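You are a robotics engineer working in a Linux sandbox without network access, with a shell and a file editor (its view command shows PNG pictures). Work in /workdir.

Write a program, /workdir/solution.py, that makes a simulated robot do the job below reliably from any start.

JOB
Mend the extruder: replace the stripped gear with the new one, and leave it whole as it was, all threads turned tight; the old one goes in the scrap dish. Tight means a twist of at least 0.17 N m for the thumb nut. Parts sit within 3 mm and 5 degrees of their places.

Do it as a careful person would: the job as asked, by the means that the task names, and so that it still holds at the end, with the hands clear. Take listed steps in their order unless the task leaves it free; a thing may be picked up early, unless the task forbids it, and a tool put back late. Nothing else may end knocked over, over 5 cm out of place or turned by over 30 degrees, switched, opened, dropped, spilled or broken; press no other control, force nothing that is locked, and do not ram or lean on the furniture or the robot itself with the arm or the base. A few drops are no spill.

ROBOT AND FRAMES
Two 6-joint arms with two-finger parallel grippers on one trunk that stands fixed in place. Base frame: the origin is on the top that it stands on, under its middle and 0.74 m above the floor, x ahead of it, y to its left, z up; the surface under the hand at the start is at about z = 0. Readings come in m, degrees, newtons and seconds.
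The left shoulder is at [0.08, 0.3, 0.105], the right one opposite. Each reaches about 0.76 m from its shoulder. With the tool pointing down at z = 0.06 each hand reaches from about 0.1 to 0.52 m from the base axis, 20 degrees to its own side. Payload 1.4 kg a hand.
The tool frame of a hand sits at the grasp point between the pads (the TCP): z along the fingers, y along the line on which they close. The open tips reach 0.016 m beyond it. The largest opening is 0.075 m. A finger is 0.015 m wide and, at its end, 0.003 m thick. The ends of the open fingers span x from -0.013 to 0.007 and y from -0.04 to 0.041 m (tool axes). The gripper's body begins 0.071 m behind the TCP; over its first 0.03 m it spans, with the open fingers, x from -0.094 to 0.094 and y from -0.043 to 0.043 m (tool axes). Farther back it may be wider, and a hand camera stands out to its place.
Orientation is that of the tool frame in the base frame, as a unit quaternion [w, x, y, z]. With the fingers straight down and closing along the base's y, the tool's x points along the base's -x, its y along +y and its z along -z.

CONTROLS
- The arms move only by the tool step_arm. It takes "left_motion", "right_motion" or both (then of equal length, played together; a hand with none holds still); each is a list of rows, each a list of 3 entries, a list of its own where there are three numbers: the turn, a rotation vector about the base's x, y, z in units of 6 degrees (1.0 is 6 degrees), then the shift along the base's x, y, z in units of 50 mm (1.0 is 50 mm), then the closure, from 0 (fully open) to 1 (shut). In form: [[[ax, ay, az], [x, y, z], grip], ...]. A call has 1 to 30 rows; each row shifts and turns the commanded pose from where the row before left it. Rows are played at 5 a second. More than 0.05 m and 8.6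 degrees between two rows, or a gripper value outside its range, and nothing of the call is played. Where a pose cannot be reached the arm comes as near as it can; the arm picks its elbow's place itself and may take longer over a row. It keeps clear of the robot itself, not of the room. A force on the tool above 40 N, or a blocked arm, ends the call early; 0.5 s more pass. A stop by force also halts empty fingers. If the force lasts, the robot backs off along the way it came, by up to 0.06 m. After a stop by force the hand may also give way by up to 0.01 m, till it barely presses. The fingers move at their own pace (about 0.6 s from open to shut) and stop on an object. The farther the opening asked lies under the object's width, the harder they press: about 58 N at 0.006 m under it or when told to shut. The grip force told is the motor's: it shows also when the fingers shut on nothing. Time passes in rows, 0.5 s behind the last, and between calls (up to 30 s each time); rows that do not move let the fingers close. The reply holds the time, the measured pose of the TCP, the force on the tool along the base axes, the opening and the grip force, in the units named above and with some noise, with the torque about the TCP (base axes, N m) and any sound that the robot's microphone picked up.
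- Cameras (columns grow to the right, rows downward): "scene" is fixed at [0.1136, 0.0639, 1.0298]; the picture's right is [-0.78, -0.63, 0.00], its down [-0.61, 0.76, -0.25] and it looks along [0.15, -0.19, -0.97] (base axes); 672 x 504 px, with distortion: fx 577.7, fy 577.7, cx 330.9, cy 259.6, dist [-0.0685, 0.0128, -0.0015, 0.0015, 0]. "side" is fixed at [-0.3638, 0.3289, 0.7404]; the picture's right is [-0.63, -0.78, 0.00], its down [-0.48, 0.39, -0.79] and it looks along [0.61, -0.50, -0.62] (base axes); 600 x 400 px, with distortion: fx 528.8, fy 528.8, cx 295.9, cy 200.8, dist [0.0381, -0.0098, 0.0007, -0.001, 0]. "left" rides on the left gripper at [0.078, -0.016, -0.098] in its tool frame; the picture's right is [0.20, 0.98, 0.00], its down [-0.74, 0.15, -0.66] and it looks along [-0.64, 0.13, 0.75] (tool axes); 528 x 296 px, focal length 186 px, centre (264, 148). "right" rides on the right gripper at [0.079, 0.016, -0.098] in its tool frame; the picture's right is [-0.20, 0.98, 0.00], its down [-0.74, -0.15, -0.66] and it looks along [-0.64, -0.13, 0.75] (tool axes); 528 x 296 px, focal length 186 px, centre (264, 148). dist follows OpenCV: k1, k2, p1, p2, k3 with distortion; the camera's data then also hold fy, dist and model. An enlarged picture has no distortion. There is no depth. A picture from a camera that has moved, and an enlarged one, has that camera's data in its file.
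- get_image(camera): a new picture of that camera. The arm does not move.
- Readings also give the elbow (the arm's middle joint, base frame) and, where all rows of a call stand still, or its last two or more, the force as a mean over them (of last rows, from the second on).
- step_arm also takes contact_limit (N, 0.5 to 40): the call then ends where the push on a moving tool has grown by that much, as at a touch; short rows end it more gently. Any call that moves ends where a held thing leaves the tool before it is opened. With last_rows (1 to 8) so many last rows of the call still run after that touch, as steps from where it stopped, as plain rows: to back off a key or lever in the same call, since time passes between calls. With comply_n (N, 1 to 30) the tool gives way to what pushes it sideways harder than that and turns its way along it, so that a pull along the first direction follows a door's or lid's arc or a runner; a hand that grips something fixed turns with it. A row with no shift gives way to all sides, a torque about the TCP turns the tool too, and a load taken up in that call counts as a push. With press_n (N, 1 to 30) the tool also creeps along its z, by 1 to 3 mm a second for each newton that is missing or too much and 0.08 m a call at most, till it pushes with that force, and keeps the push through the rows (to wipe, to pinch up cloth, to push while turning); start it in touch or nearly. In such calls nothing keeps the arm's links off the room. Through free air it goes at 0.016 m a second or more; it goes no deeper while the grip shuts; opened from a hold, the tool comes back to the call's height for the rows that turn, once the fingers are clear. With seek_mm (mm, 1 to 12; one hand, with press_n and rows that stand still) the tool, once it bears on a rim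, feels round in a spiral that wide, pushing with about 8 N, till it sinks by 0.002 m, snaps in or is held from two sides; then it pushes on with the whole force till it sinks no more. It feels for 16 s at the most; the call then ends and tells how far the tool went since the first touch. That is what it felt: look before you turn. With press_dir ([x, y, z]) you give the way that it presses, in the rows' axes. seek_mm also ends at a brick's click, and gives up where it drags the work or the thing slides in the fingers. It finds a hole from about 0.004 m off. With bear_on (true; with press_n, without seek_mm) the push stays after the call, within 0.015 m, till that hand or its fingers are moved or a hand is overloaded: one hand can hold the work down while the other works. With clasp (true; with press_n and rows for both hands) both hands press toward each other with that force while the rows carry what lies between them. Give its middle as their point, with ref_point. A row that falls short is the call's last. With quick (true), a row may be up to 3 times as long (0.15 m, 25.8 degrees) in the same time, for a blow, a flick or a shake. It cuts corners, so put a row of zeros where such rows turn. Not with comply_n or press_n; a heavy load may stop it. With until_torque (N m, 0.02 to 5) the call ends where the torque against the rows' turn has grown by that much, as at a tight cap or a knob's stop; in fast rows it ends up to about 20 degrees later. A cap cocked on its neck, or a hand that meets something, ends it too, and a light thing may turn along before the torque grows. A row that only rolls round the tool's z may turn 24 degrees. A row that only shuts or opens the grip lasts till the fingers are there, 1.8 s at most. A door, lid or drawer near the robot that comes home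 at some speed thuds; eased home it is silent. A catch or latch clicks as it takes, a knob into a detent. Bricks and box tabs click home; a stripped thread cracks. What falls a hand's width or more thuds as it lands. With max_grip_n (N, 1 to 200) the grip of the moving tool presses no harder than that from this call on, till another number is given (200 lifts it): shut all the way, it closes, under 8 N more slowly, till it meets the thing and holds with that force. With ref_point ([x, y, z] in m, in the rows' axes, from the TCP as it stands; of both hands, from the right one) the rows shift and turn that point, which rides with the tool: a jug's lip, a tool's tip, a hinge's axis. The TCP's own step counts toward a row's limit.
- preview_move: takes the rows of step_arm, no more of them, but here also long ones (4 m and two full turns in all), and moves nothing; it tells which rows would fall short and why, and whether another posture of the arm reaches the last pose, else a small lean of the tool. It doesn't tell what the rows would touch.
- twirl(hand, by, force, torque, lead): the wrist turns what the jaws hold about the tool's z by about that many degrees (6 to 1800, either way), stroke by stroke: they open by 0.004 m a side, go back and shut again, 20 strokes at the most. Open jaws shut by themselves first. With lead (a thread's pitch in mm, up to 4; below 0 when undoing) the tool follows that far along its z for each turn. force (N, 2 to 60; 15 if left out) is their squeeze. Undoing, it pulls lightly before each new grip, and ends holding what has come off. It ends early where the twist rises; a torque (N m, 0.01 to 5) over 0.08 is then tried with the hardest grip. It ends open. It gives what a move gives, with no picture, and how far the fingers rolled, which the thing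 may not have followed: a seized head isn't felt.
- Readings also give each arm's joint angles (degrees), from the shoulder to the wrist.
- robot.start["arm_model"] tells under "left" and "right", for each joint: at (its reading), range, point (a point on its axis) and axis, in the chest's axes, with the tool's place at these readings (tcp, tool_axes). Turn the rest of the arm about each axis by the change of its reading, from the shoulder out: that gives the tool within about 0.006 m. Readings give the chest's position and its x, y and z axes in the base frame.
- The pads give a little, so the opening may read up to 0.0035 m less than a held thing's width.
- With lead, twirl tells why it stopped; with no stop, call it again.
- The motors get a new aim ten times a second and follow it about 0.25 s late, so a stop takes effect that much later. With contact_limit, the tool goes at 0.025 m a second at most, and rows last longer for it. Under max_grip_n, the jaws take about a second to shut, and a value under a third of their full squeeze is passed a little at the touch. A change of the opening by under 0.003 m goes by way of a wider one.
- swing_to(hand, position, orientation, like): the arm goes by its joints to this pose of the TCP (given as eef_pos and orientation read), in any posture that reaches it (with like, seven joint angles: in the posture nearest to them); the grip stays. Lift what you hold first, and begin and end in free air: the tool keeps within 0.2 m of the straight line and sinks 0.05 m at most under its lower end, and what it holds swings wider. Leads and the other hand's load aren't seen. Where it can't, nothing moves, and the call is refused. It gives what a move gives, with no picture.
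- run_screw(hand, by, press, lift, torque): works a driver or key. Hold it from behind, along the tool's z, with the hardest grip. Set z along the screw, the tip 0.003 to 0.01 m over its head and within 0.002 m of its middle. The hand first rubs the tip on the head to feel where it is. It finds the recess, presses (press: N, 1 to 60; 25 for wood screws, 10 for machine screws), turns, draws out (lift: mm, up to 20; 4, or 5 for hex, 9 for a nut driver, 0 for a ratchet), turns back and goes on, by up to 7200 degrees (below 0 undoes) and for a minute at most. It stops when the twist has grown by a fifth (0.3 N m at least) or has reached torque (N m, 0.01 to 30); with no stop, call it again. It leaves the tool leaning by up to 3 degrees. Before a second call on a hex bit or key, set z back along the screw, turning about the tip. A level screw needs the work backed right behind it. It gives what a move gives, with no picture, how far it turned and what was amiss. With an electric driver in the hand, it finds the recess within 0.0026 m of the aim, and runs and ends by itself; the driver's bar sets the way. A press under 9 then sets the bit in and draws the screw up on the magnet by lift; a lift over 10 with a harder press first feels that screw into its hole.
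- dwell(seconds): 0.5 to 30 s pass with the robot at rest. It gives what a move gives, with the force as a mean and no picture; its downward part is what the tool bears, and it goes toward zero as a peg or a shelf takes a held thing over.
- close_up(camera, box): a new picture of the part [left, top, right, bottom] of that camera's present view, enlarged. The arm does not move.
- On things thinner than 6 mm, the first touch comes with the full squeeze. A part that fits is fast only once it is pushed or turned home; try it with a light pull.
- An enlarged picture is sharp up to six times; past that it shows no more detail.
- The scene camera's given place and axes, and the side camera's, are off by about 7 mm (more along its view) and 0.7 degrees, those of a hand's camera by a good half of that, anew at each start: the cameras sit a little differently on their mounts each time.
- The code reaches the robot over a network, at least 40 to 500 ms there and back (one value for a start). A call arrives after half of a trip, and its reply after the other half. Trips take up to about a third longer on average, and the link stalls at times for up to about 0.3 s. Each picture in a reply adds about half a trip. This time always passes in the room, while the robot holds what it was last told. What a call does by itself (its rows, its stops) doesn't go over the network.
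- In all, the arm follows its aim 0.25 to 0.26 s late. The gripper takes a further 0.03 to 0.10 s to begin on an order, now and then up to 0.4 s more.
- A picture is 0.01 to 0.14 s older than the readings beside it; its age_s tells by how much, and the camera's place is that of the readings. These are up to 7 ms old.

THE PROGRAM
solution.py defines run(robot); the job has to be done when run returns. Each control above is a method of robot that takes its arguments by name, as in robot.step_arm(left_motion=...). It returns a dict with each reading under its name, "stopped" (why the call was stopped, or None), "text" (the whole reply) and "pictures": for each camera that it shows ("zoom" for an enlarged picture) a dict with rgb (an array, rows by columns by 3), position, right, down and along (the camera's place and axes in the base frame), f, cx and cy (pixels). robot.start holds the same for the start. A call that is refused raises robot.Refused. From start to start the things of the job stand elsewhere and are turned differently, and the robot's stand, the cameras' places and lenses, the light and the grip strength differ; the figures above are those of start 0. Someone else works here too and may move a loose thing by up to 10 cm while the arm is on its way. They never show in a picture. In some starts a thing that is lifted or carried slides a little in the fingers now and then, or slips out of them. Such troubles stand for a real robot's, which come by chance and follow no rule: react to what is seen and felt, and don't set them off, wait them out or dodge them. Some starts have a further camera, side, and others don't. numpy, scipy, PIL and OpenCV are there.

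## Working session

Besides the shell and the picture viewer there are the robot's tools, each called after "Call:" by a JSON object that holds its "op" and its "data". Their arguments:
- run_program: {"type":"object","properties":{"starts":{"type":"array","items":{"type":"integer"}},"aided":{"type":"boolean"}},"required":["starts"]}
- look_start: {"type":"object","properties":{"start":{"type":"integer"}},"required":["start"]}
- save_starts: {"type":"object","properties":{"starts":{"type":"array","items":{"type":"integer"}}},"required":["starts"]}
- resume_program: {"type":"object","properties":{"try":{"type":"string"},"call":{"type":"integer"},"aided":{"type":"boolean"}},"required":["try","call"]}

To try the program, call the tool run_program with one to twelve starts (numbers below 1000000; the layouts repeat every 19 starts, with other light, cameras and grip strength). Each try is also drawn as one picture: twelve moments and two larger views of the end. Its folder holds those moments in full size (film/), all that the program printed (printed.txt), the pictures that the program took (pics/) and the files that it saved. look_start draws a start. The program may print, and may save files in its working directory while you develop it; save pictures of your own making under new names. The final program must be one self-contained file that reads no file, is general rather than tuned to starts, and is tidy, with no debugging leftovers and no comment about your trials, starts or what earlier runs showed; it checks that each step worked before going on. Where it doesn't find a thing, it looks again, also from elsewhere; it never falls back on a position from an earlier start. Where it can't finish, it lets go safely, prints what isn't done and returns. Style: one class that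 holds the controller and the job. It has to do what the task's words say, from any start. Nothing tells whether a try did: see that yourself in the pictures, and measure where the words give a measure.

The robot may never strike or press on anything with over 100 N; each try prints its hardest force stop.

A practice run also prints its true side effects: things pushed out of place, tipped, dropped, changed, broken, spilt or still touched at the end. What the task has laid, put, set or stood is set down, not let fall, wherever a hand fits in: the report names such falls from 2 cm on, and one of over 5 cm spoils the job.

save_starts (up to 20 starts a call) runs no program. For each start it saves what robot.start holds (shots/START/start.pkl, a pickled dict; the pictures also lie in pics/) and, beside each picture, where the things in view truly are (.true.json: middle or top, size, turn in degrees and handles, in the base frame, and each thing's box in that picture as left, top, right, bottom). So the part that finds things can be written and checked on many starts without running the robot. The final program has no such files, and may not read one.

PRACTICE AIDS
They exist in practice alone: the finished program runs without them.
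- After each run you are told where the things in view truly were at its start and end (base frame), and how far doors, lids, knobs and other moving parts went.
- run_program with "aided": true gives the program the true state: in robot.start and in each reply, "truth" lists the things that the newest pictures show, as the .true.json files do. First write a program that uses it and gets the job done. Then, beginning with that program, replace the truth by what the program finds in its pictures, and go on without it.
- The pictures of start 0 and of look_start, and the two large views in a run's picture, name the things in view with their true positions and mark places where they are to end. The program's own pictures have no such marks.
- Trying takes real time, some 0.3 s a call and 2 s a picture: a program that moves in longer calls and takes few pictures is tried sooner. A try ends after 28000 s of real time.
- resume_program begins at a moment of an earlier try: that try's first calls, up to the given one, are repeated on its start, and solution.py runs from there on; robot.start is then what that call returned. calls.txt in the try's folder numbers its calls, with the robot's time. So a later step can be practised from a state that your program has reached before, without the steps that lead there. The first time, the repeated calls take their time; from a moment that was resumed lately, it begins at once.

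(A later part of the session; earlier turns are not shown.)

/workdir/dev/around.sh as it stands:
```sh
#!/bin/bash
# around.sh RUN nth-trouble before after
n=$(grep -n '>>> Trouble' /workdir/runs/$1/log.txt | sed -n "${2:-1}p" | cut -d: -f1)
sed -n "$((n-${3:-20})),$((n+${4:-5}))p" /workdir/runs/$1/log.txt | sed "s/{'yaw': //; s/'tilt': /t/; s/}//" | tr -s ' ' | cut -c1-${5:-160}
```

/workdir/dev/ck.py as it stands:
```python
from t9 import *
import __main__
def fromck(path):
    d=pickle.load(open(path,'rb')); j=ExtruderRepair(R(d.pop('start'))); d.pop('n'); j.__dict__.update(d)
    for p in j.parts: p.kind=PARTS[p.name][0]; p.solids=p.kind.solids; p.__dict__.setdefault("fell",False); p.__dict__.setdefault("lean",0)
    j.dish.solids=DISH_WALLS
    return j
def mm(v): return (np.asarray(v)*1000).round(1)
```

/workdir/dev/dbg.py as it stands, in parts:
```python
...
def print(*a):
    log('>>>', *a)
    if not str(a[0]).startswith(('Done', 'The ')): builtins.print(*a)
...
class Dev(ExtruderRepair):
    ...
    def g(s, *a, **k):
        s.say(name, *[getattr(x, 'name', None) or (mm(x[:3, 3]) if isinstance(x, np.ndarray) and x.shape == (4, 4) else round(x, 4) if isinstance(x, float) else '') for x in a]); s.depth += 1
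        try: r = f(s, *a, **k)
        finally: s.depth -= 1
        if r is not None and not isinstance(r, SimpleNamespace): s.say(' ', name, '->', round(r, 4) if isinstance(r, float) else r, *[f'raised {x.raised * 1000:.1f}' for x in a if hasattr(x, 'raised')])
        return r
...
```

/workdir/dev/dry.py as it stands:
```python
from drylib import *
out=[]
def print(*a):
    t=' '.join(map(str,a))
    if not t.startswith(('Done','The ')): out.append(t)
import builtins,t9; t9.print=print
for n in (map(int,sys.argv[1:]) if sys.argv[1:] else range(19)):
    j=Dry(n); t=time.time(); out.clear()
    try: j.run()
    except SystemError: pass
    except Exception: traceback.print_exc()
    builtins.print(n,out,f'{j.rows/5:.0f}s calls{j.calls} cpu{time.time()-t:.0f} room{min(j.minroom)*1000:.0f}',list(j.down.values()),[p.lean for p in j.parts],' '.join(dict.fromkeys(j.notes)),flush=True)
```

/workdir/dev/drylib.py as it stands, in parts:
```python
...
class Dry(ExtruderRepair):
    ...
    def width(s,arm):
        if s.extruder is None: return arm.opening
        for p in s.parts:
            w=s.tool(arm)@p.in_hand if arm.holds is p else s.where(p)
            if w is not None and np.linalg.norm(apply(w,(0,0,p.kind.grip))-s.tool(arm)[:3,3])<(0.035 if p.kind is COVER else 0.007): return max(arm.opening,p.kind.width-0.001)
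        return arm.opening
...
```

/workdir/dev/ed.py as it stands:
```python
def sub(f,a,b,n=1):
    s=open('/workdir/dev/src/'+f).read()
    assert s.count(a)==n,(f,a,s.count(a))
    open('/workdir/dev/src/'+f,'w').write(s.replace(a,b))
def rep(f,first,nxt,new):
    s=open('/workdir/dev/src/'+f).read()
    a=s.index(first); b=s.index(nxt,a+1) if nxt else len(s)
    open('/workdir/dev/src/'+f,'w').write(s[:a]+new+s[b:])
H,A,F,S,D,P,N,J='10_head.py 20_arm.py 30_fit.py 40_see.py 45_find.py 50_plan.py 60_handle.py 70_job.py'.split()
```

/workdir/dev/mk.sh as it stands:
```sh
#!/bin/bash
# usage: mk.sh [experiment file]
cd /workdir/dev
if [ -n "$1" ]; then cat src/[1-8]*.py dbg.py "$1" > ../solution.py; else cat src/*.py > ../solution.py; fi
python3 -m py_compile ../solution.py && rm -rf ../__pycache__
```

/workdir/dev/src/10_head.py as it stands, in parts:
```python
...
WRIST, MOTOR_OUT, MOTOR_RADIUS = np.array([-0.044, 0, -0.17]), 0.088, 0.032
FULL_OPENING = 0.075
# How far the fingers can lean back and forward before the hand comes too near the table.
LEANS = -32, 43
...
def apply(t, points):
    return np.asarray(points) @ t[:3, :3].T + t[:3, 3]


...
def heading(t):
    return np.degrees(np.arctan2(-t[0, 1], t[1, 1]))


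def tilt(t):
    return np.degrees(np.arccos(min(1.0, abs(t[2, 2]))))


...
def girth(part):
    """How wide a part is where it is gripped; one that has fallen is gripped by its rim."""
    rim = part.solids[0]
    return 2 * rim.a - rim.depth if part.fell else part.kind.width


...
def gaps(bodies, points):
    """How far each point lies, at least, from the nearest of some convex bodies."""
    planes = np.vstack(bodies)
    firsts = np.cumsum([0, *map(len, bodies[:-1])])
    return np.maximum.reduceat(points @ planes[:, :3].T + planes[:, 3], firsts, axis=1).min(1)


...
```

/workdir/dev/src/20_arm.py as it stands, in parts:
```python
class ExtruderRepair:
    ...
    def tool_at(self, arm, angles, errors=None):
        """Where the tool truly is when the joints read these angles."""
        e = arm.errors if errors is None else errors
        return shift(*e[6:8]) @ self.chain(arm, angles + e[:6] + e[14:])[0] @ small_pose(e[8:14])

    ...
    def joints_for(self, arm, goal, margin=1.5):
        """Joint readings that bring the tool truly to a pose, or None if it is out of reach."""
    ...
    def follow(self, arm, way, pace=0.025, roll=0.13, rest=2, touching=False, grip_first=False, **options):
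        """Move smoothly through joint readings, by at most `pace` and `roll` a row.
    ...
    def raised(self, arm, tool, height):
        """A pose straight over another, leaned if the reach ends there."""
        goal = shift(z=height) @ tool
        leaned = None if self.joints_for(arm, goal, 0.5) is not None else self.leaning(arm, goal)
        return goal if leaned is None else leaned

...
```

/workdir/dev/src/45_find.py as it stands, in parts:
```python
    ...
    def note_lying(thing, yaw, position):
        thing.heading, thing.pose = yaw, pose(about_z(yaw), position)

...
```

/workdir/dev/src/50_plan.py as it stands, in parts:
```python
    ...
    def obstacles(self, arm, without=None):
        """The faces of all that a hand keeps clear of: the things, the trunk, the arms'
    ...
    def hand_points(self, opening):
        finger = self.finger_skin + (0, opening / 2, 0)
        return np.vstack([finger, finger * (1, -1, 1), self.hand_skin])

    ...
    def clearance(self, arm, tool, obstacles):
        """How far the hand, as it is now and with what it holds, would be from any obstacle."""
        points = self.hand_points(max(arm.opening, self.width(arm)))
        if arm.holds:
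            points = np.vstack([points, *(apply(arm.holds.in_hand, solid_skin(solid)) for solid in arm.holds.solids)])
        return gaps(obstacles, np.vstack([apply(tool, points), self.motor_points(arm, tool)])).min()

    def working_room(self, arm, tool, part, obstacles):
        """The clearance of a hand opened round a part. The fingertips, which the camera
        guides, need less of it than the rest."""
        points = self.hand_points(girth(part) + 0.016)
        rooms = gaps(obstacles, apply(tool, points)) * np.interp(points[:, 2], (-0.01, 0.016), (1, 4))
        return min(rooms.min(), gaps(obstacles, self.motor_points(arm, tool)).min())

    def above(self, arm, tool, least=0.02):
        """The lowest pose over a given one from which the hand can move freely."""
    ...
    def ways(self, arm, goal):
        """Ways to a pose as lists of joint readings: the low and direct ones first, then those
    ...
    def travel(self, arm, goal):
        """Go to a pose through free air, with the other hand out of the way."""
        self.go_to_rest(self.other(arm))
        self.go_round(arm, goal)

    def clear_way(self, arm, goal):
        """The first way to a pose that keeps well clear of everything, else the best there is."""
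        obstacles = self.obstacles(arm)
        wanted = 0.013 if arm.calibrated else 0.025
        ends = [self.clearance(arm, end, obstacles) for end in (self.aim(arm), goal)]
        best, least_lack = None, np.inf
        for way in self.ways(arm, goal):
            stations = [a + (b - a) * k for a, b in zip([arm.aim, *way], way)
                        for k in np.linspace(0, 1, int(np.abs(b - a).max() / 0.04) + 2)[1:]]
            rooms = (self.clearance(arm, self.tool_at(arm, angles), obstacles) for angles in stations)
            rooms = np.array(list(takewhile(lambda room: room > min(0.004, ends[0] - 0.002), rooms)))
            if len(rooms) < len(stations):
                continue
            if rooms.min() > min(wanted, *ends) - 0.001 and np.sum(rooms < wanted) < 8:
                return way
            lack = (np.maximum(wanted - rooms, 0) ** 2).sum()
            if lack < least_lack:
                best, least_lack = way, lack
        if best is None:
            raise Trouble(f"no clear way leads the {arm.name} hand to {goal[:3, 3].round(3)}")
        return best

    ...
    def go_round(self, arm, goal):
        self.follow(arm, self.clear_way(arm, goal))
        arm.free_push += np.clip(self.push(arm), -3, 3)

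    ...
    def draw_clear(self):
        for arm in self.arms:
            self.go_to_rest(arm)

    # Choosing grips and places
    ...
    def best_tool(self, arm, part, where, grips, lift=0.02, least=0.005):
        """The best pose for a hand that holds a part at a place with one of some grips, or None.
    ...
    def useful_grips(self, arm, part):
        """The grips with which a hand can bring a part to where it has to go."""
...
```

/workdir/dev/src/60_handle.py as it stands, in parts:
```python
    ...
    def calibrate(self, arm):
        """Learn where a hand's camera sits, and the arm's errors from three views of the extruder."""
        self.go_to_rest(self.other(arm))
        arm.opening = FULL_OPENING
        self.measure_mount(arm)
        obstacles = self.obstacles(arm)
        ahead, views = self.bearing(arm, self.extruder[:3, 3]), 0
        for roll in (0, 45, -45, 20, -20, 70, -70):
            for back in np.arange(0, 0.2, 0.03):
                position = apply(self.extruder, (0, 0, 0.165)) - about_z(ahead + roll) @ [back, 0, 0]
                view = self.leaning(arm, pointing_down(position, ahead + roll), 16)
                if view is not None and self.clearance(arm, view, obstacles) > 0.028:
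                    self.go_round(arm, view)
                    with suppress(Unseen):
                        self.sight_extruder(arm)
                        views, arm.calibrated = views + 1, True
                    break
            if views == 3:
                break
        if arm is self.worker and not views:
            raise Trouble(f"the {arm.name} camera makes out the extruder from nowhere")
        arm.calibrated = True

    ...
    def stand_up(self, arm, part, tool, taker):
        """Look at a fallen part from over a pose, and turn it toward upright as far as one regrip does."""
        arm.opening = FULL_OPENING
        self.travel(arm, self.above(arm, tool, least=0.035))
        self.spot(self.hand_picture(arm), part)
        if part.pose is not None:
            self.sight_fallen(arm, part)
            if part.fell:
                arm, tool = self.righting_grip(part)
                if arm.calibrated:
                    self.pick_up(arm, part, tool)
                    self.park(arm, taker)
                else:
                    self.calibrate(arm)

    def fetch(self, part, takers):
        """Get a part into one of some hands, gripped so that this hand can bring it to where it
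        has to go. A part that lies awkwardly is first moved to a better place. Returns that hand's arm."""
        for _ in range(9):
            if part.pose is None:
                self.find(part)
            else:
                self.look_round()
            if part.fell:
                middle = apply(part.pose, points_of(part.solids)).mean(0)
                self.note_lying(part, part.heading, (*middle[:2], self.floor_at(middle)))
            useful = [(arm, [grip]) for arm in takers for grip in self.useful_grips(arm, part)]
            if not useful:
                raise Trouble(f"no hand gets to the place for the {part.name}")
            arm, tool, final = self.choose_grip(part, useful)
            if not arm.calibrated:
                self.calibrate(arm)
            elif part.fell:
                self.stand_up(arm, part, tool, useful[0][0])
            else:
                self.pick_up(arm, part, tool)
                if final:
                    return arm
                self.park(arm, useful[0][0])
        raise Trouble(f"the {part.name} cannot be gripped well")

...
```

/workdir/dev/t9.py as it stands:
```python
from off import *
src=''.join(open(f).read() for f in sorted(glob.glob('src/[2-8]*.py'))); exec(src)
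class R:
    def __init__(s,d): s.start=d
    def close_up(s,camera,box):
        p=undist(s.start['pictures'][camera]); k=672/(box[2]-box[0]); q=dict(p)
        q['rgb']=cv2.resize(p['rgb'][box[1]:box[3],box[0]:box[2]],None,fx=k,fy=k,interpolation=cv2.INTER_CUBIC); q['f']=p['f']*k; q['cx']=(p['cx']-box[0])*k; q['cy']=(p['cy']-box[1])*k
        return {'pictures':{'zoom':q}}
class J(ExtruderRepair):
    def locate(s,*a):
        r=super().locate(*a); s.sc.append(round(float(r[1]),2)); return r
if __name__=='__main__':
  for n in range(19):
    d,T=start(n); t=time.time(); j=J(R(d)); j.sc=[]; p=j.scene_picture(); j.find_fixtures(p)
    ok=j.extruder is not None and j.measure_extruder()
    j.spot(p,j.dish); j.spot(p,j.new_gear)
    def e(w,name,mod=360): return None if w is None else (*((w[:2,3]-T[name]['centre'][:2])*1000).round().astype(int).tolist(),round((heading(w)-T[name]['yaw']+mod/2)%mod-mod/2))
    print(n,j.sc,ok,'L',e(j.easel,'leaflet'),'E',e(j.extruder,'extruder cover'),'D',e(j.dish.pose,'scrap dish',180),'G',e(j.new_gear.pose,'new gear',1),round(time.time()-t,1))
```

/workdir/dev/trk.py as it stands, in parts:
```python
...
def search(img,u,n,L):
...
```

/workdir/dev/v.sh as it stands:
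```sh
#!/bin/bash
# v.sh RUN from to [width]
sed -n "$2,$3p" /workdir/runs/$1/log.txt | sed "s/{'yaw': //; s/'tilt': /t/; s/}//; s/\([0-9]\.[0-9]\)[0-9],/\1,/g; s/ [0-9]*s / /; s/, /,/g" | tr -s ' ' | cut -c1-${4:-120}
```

```bash
cd /workdir/dev && cat > t29.py <<'EOF'
from ck import *
j=fromck('/workdir/runs/035_start541/ck_389.pkl')
L,Rr=j.arms; g=j.old_gear
for a in j.arms: a.angles=a.aim=j.joints_for(a,j.raised(a,a.rest,0)); a.opening=0.075
j.note_lying(g,0,(0.1389,-0.0003,0)); arm=Rr
grip=j.useful_grips(Rr,g)[0]; tool=j.best_tool(Rr,g,g.pose,[grip],least=0.002)
for op in (0.075,0.032):
    arm.opening=op; j.state=dict(j.state,right_width=op)
    goal=j.above(arm,tool); obs=j.obstacles(arm); print('opening',op,'goal',mm(goal[:3,3]),round(heading(goal)),round(tilt(goal)),round(j.clearance(arm,goal,obs),4),len(obs))
    for k,way in enumerate(j.ways(arm,goal)):
        if k>11: break
        st=[a+(b-a)*k for a,b in zip([arm.aim,*way],way) for k in np.linspace(0,1,15)[1:]]
        Ts=[j.tool_at(arm,q) for q in st]; c=[j.clearance(arm,T,obs) for T in Ts]
        T=Ts[np.argmin(c)]; hp=j.hand_points(op); pts=apply(T,hp)
        print(k,len(way),round(min(c),4),mm(T[:3,3]),round(heading(T)),round(tilt(T)),np.argmin([gaps([o],pts).min() for o in obs])-len(obs),mm(hp[gaps(obs,pts).argmin()]))
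EOF
OMP_NUM_THREADS=1 python3 t29.py
```

```text
opening 0.075 goal [138.9  -0.3  47. ] 80 0 0.0039 39
0 3 0.0039 [138.9  -0.2  53.5] 80 0 -6 [  8.   79.5 -48. ]
1 3 0.0039 [139.2   0.9  73.3] 80 0 -6 [  8.   79.5 -48. ]
2 3 0.0039 [139.3   1.4 122.3] 80 0 -6 [  8.   79.5 -48. ]
3 3 0.0038 [140.1   4.5 127.7] 80 3 -6 [  8.   79.5 -54.7]
4 3 0.0032 [138.9  -0.3 190. ] 80 8 -6 [ -1.1  79.5 -54.7]
5 4 0.0022 [154.1 -10.8  64.7] 76 0 -26 [-65.2 -69.  -40. ]
6 5 0.0022 [154.2 -10.8  64.7] 77 0 -26 [-65.2 -69.  -40. ]
7 4 0.0039 [139.2   0.9  73.3] 80 0 -6 [  8.   79.5 -48. ]
8 5 0.0039 [139.2   0.9  73.3] 80 0 -6 [  8.   79.5 -48. ]
9 4 0.0039 [139.3   1.4 122.3] 80 0 -6 [  8.   79.5 -48. ]
10 5 0.0039 [139.3   1.4 122.3] 80 0 -6 [  8.   79.5 -48. ]
11 4 0.0038 [140.1   4.5 127.7] 80 3 -6 [  8.   79.5 -54.7]
opening 0.032 goal [138.9  -0.3  52. ] 80 0 0.0162 39
0 3 0.0058 [170.4 -15.9  68.3] 73 0 -26 [-65.2 -47.5 -40. ]
1 3 0.0162 [138.9  -0.3  52. ] 80 0 -13 [ 6.5 19.  16. ]
2 3 0.0162 [138.9  -0.3  52. ] 80 0 -13 [ 6.5 19.  16. ]
3 3 0.0162 [138.9  -0.3  52. ] 80 0 -13 [ 6.5 19.  16. ]
4 3 0.0162 [138.9  -0.3  52. ] 80 0 -13 [ 6.5 19.  16. ]
5 4 0.0067 [168.2 -22.1  69.2] 73 0 -26 [-72.5 -47.5 -40. ]
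6 5 0.0067 [168.5 -22.2  69.2] 73 0 -26 [-72.5 -47.5 -40. ]
7 4 0.0162 [138.9  -0.3  52. ] 80 0 -13 [ 6.5 19.  16. ]
8 5 0.0162 [138.9  -0.3  52. ] 80 0 -13 [ 6.5 19.  16. ]
9 4 0.0162 [138.9  -0.3  52. ] 80 0 -13 [ 6.5 19.  16. ]
10 5 0.0162 [138.9  -0.3  52. ] 80 0 -13 [ 6.5 19.  16. ]
11 4 0.0162 [138.9  -0.3  52. ] 80 0 -13 [ 6.5 19.  16. ]
```

```bash
cd /workdir/dev && cp -r src src_035 && cat > /tmp/e.py <<'EOF'
import sys; sys.path.insert(0,'/workdir/dev')
from ed import *
sub(P,'''        """How far the hand, as it is now and with what it holds, would be from any obstacle."""
        points = self.hand_points(max(arm.opening, self.width(arm)))
''','''        """How far the hand, at its chosen opening or with what it holds, would be from any obstacle."""
        points = self.hand_points(self.width(arm) if arm.holds else arm.opening)
''')
sub(P,'''        best, least_lack = None, np.inf
        for way in self.ways(arm, goal):
''','''        needed, best, least_lack = min(0.004, ends[0] - 0.002), None, np.inf
        for way in self.ways(arm, goal) if ends[1] > needed else ():
''')
sub(P,'lambda room: room > min(0.004, ends[0] - 0.002), rooms','lambda room: room > needed, rooms')
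sub(P,'''        self.follow(arm, self.clear_way(arm, goal))
''','''        self.follow(arm, self.clear_way(arm, goal), grip_first=not arm.holds)
''')
sub(N,'''        arm.opening = FULL_OPENING
        self.travel(arm, self.above(arm, tool, least=0.035))
''','''        self.travel(arm, self.above(arm, tool, least=0.035))
''')
sub(N,'''            useful = [(arm, [grip]) for arm in takers''','''            for arm in self.arms:
                arm.opening = girth(part) + SPARE
            useful = [(arm, [grip]) for arm in takers''')
sub(N,'girth(part) + 0.016','girth(part) + SPARE',2)
sub(P,'girth(part) + 0.016','girth(part) + SPARE')
sub(H,'''FULL_OPENING = 0.075
''','''# The widest opening of the fingers, and by how much they open wider than a part that they reach round.
FULL_OPENING, SPARE = 0.075, 0.016
''')
EOF
python3 /tmp/e.py; grep -n "fetch(" src/*.py; grep -n "opening" src/*.py | cut -c1-150
```

```text
src/60_handle.py:127:    def fetch(self, part, takers):
src/70_job.py:69:            arm = arm or self.fetch(part, self.arms)
src/70_job.py:98:            self.fetch(part, [arm])
src/10_head.py:94:# The widest opening of the fingers, and by how much they open wider than a part that they reach round.
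src/20_arm.py:42:            opening=FULL_OPENING, free_push=0.0, calibrated=False, resting=False, holds=None)
src/20_arm.py:144:        grip = float(np.clip(1 - arm.opening / FULL_OPENING, 0, 1))
src/20_arm.py:233:    def set_opening(self, arm, opening, rest=1):
src/20_arm.py:234:        arm.opening = opening
src/50_plan.py:13:    def hand_points(self, opening):
src/50_plan.py:14:        finger = self.finger_skin + (0, opening / 2, 0)
src/50_plan.py:26:        """How far the hand, at its chosen opening or with what it holds, would be from any obstacle."""
src/50_plan.py:27:        points = self.hand_points(self.width(arm) if arm.holds else arm.opening)
src/60_handle.py:23:        arm.opening = FULL_OPENING
src/60_handle.py:53:        arm.opening = girth(part) + SPARE
src/60_handle.py:63:        self.set_opening(arm, 0, rest=2)
src/60_handle.py:65:            self.set_opening(arm, girth(part) + SPARE)
src/60_handle.py:75:        self.set_opening(arm, girth(part) + 0.014)
src/60_handle.py:139:                arm.opening = girth(part) + SPARE
src/60_handle.py:169:    def stroke(self, arm, nut, yaw, opening, height=0.0, **options):
src/60_handle.py:170:        """Set the fingers to an opening, and then turn the hand about a nut to a heading."""
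src/60_handle.py:171:        arm.opening = opening
src/60_handle.py:194:        self.set_opening(arm, 0, rest=2)
src/60_handle.py:221:        self.set_opening(arm, 0, rest=2)
src/60_handle.py:227:            self.set_opening(arm, 0)
src/70_job.py:113:            self.set_opening(arm, NUT.width + 0.014)
src/70_job.py:132:                self.set_opening(arm, max(arm.opening, self.width(arm) + 0.012 * (arm.opening < self.width(arm))))
```

```bash
cd /workdir/dev && cat > /tmp/e.py <<'EOF'
import sys; sys.path.insert(0,'/workdir/dev')
from ed import *
sub(P,'''        self.follow(arm, self.clear_way(arm, goal), grip_first=not arm.holds)
''','''        narrowing = not arm.holds and arm.opening < self.width(arm) - 0.003
        self.follow(arm, self.clear_way(arm, goal), grip_first=narrowing)
''')
EOF
python3 /tmp/e.py; (OMP_NUM_THREADS=1 python3 dry.py 15 0 1 2 3 4 5 6 7 8 > /tmp/d1.txt 2>&1 &  OMP_NUM_THREADS=1 python3 dry.py 9 10 11 12 13 14 16 17 18 > /tmp/d2.txt 2>&1; wait); cat /tmp/d1.txt /tmp/d2.txt | sed 's/\[.sw.*0\] l:feed/l:feed/' | cut -c1-260
```

```text
15 [] 739s calls350 cpu80 room5 l:feed@[24, 18] l:first@[22, 42] l:second@[42, 42] l:cover@[30, 34] TIGHT5/8[13, -10, 7] l:stripped@[13, -10] TIGHT8/12[14, 12, 5]
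0 [] 734s calls350 cpu42 room5 l:feed@[28, 36] l:first@[8, 12] l:second@[36, 40] l:cover@[30, 24] l:stripped@[22, -13]
1 [] 748s calls365 cpu43 room6 l:feed@[34, 20] l:first@[36, 12] l:second@[20, 42] l:cover@[30, 36] l:stripped@[18, -4] l:stripped@[24, -15] view0.68 view0.69
2 [] 739s calls365 cpu45 room6 l:feed@[26, 30] l:first@[20, -2] l:second@[28, -4] l:cover@[24, 42] l:stripped@[14, 6] l:stripped@[24, -15] view0.68 view0.69
3 [] 783s calls372 cpu57 room6 l:feed@[26, 42] l:first@[8, 12] l:second@[34, 42] l:cover@[24, 22] l:stripped@[14, -2] r:stripped@[25, -27]
4 [] 774s calls372 cpu47 room5 l:feed@[30, 32] l:first@[34, 40] l:second@[26, 42] l:cover@[28, 20] l:stripped@[14, -2] r:stripped@[19, -22]
5 [] 784s calls372 cpu64 room6 l:feed@[26, 42] l:first@[8, 12] l:second@[36, 42] l:cover@[24, 22] l:stripped@[14, -2] r:stripped@[20, -23]
6 [] 733s calls350 cpu46 room6 l:feed@[26, -2] l:first@[38, 42] l:second@[20, 42] l:cover@[26, 36] l:stripped@[16, -11] view0.68 view0.69
7 [] 726s calls350 cpu37 room6 l:feed@[34, 24] l:first@[34, 6] l:second@[44, 32] l:cover@[30, 34] l:stripped@[23, -6] view0.68 view0.69
8 [] 744s calls365 cpu39 room6 l:feed@[26, 42] l:first@[34, 40] l:second@[18, -4] l:cover@[30, 30] l:stripped@[14, 2] l:stripped@[24, -15] view0.68
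9 [] 769s calls372 cpu48 room5 l:feed@[28, 38] l:first@[8, 12] l:second@[36, 36] l:cover@[30, 26] l:stripped@[14, 0] r:stripped@[24, -22] view0.69
10 [] 775s calls372 cpu51 room5 l:feed@[30, 32] l:first@[34, 40] l:second@[26, 42] l:cover@[28, 20] l:stripped@[14, -2] r:stripped@[25, -27]
11 [] 776s calls372 cpu42 room5 l:feed@[30, 32] l:first@[34, 40] l:second@[26, 42] l:cover@[26, 20] l:stripped@[31, -9] r:new@[36, 2]
12 [] 717s calls350 cpu33 room6 l:feed@[34, 18] l:first@[26, 42] l:second@[34, 40] l:cover@[30, 30] l:stripped@[14, -7] view0.68 view0.69
13 [] 728s calls350 cpu32 room5 l:feed@[30, 32] l:first@[34, 40] l:second@[26, 42] l:cover@[28, 20] l:stripped@[16, -10]
14 [] 749s calls365 cpu60 room6 l:feed@[14, -2] l:first@[20, 42] l:second@[18, -6] l:cover@[28, 36] l:stripped@[14, 6] l:stripped@[24, -15] view0.68 view0.69
16 [] 767s calls412 cpu44 room6 l:feed@[30, 22] l:first@[30, 2] l:second@[20, -4] l:cover@[28, 38] l:stripped@[10, 7]
17 [] 714s calls350 cpu31 room6 l:feed@[36, 8] view0.68 l:first@[18, -2] l:second@[44, 32] l:cover@[28, 36] l:stripped@[10, 9]
18 [] 771s calls372 cpu55 room6 l:feed@[24, 22] l:first@[30, 4] l:second@[30, 14] l:cover@[30, 34] l:stripped@[14, -8] r:stripped@[19, -22]
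```

```bash
cd /workdir/dev && grep -n "tighten left first" ../runs/035_start543/log.txt; n=$(grep -n "tight, at 0.31" ../runs/035_start543/log.txt | cut -d: -f1); ./v.sh 035_start543 $((n-34)) $((n+2)) 130; for r in 515 542 531; do echo == $r; ./around.sh 035_start$r 1 10 3 130; done
```

```text
909:#488 1045s   tighten left first thumb nut 32.6805 -137.3195
#474 sight_mounted -> True raised 2.4
 TRUE thumb nut [235. 86. 100.] -106.0,t0
#475 . l14 [253.8 91. 115.1] y-134 t0.4 F [-1.0,0.0,2.5] Tz 0.03 w 0.0238 30 
#476 . l13 [252.8 90.1 115.3] y33 t0.0 F [1.9,-1.1,0.4] Tz 0.0 w 0.0367 0 
#477 . l14 [254.5 91.2 114.9] y-134 t0.3 F [-0.7,-0.3,3.7] Tz 0.02 w 0.0238 30 
#478 . l13 [253.3 90.9 113.9] y33 t0.0 F [1.9,-2.3,0.7] Tz -0.02 w 0.0367 0 
#479 . l14 [254.3 90.7 114. ] y-135 t0.8 F [-0.3,-2.1,1.0] Tz 0.03 w 0.024 39 
#480 . l13 [253.3 90.7 114.5] y33 t0.1 F [0.8,0.0,0.2] Tz -0.07 w 0.037 0 
 TRUE thumb nut [235. 86. 99.] 111.0,t0
#481 . l14 [254.7 91.4 114.3] y-134 t0.4 F [-0.3,-1.4,2.8] Tz 0.04 w 0.0238 31 
#482 . l13 [251.9 90.7 113.8] y33 t0.1 F [-0.6,0.8,-0.4] Tz -0.02 w 0.0367 0 
#482 sight_mounted left first thumb nut
#483 fit[116] n20 sh0.90 e395 [0.1 0.8 0.2] [0.1 0. 0.2] 0.3s
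#484 fit[117] n2 sh0.99 e218 [-0.1 -0.2 -0. ] [-0.5 -1. -0. ] 0.1s
#484 sight_mounted -> True raised 0.8
#485 . l14 [254.5 91.4 113.9] y-134 t0.2 F [-0.4,1.7,-1.2] Tz -0.14 w 0.0238 30 stopped in row 14 (left hand): the torque grew by 
#486 . l13 [251.8 90.5 113.6] y32 t0.7 F [1.5,-0.6,0.2] Tz 0.0 w 0.0367 0 
#486 sight_mounted left first thumb nut
#487 fit[118] n20 sh0.91 e406 [-0.1 0.3 0.3] [ 0.1 -0. -0.1] 0.4s
#488 fit[119] n2 sh0.98 e219 [-0.1 -0.1 -0.4] [-0.5 -1. 0. ] 0.2s
#488 sight_mounted -> True raised 0.5
#488 tighten left first thumb nut 32.6805 -137.3195
#489 . l1 [252.3 90.7 113.1] y33 t0.8 F [-0.2,-0.3,0.24] Tz 0.01 w 0.0367 0 
#490 . l0 [252.4 90.4 113.1] y33 t0.8 F [-0.1,-1.2,0.11] Tz -0.03 w 0.0238 50 
#491 . l2 [251.6 89.6 113.4] y26 t0.2 F [-1.8,0.7,-0.13] Tz 0.36 w 0.0238 50 
#492 . l0 [251.5 89.7 113.4] y25 t0.2 F [-1.9,1.0,-0.09] Tz 0.25 w 0.0238 50 
#493 . l1 [251.6 89.7 113.5] y21 t0.2 F [-2.5,0.4,0.26] Tz 0.38 w 0.0238 50 
#494 . l0 [251.6 89.8 113.5] y21 t0.2 F [-2.5,-0.1,-0.17] Tz 0.31 w 0.0238 50 
#495 . l1 [251.4 89.7 113.5] y16 t0.1 F [-2.3,2.6,-0.07] Tz 0.37 w 0.0238 50 
#496 . l0 [251.4 89.7 113.5] y16 t0.1 F [-2.1,1.3,0.06] Tz 0.35 w 0.0238 50 
#497 . l1 [251.6 89.9 113.5] y11 t0.2 F [-2.5,2.1,0.12] Tz 0.44 w 0.0238 50 
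#498 . l0 [251.7 89.9 113.6] y10 t0.2 F [-0.8,0.2,-0.34] Tz 0.34 w 0.0238 50 
#499 . l1 [252.2 90.1 113.5] y6 t0.3 F [-1.3,0.9,-0.07] Tz 0.33 w 0.0235 50 
#500 . l0 [252.2 90.2 113.5] y6 t0.3 F [-1.4,0.0,0.04] Tz 0.28 w 0.0235 49 
>>> The first thumb nut is tight,at 0.31 N m on the wrist.
#500 tighten -> True raised 0.5
#501 . l1 [252.8 90.6 113.7] y6 t0.3 F [1.1,-1.2,-0.23] Tz -0.01 w 0.0235 50 
== 515
#343 603s put_on cover
#343 603s fetch cover 
#343 603s look_round
#344 603s locate[86] 0.95 (array([146. , 478.3]), -138)
#344 603s pick_up left cover [258.8 405.4 17.5]
#344 603s reach_round left cover [258.8 405.4 17.5]
#344 603s go_round left [258.8 405.4 42.5]
 TRUE extruder cover [205. 364. 5.] 91.0, t0
#346 615s . l35 [257.1 405.3 45.7] y90 t0.1 F [-0.24, -0.28, 0.81] Tz 0.01 w 0.0597 0 
#347 615s fit[87] n1 sh0.21 e202 [ 0. 5.1 -0.1] [0.1 0. 0.7] 0.5s
>>> Trouble: the cover is not where it was.
#347 615s back_off cover
#348 617s . l1 [256.6 404.7 45.1] y90 t0.2 F [0.26, 0.62, 0.33] Tz -0.03 w 0.0597 0 
#349 618s . l0 [256.2 404.8 45. ] y90 t0.3 F [0.51, 0.51, 0.68] Tz -0.01 w 0.0597 0 
== 542
CKPT 356
#356 699s put_on cover
#356 699s fetch cover 
#356 699s look_round
#357 699s pick_up left cover [267.3 200.1 17.6]
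#357 699s reach_round left cover [267.3 200.1 17.6]
#357 699s go_round left [267.3 200.1 42.6]
 TRUE extruder cover [225. 187. 5.] 2.0, t0
#358 708s . l21 [266.5 198.8 45.9] y-1 t0.2 F [-0.02, 0.33, 0.33] Tz -0.02 w 0.0597 0 
#359 708s fit[82] n1 sh0.42 e191 [ -1.4 -12.8 -0.9] [-0.1 -0. 1.4] 0.5s
>>> Trouble: the cover is not where it was.
#359 708s back_off cover
#360 710s . l1 [266.4 198.8 45.8] y-1 t0.2 F [0.01, 0.1, 0.92] Tz -0.02 w 0.0597 0 
#361 711s . l0 [266.3 198.8 45.7] y-1 t0.2 F [-0.09, 0.19, 0.78] Tz -0.02 w 0.0597 0 
== 531
#310 568s look_round
#311 568s locate[76] 0.92 (array([266.2, 418.4]), -84)
#311 568s pick_up left new gear [239.9 -48.6 27. ]
#311 568s reach_round left new gear [239.9 -48.6 27. ]
#311 568s go_round right [ 262.8 -354.5 160. ]
#312 577s . r20 [ 263.3 -354.6 161.3] y-14 t0.5 F [0.31, -0.35, -0.74] Tz -0.01 w 0.0298 0 
#312 577s go_round left [239.9 -48.6 52. ]
 TRUE new gear [279. -90. 10.] 94.0, t0
#313 583s . l24 [237.8 -49.7 53.7] y-99 t0.6 F [-0.12, 0.16, 0.76] Tz 0.0 w 0.0313 0 
#314 583s fit[77] n3 sh0.03 e335 [ 3.7 3.4 -0.1] [ 0.1 -0. 0. ] 0.6s
>>> Trouble: the new gear is not where it was.
#314 583s back_off new gear
#315 585s . l1 [238.2 -49. 52.4] y-99 t0.7 F [-0.66, 0.94, 0.27] Tz 0.04 w 0.0313 0 
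#316 586s . l0 [238.2 -49. 52.4] y-99 t0.7 F [-0.92, 1.99, -0.15] Tz -0.02 w 0.0313 0 
```

```bash
cd /workdir/dev && ./mk.sh && cp ../solution.py final_036.py && cp -r src src_036 && python3 - <<'EOF'
import ast,re
s=open('/workdir/solution.py').read(); t=ast.parse(s)
names=[n.name for n in ast.walk(t) if isinstance(n,(ast.FunctionDef,ast.ClassDef))]
for n in t.body:
    if isinstance(n,ast.Assign): names+=[x.id for g in n.targets for x in ast.walk(g) if isinstance(x,ast.Name)]
    if isinstance(n,(ast.Import,ast.ImportFrom)): names+=[(a.asname or a.name) for a in n.names]
print('unused',[n for n in set(names) if len(re.findall(r'\b'+n+r'\b',s))<2])
calls=set(re.findall(r'self\.(\w+)\(',s)); print('undefined',calls-set(names))
print('lines',s.count('\n'),'longest',max(map(len,s.split('\n'))))
print([l for l in s.split('\n') if re.search(r'\bopen\(|pickle|truth|debug|trial|TODO',l)])
EOF
```

```text
unused ['__init__']
undefined set()
lines 1954 longest 120
[]
```

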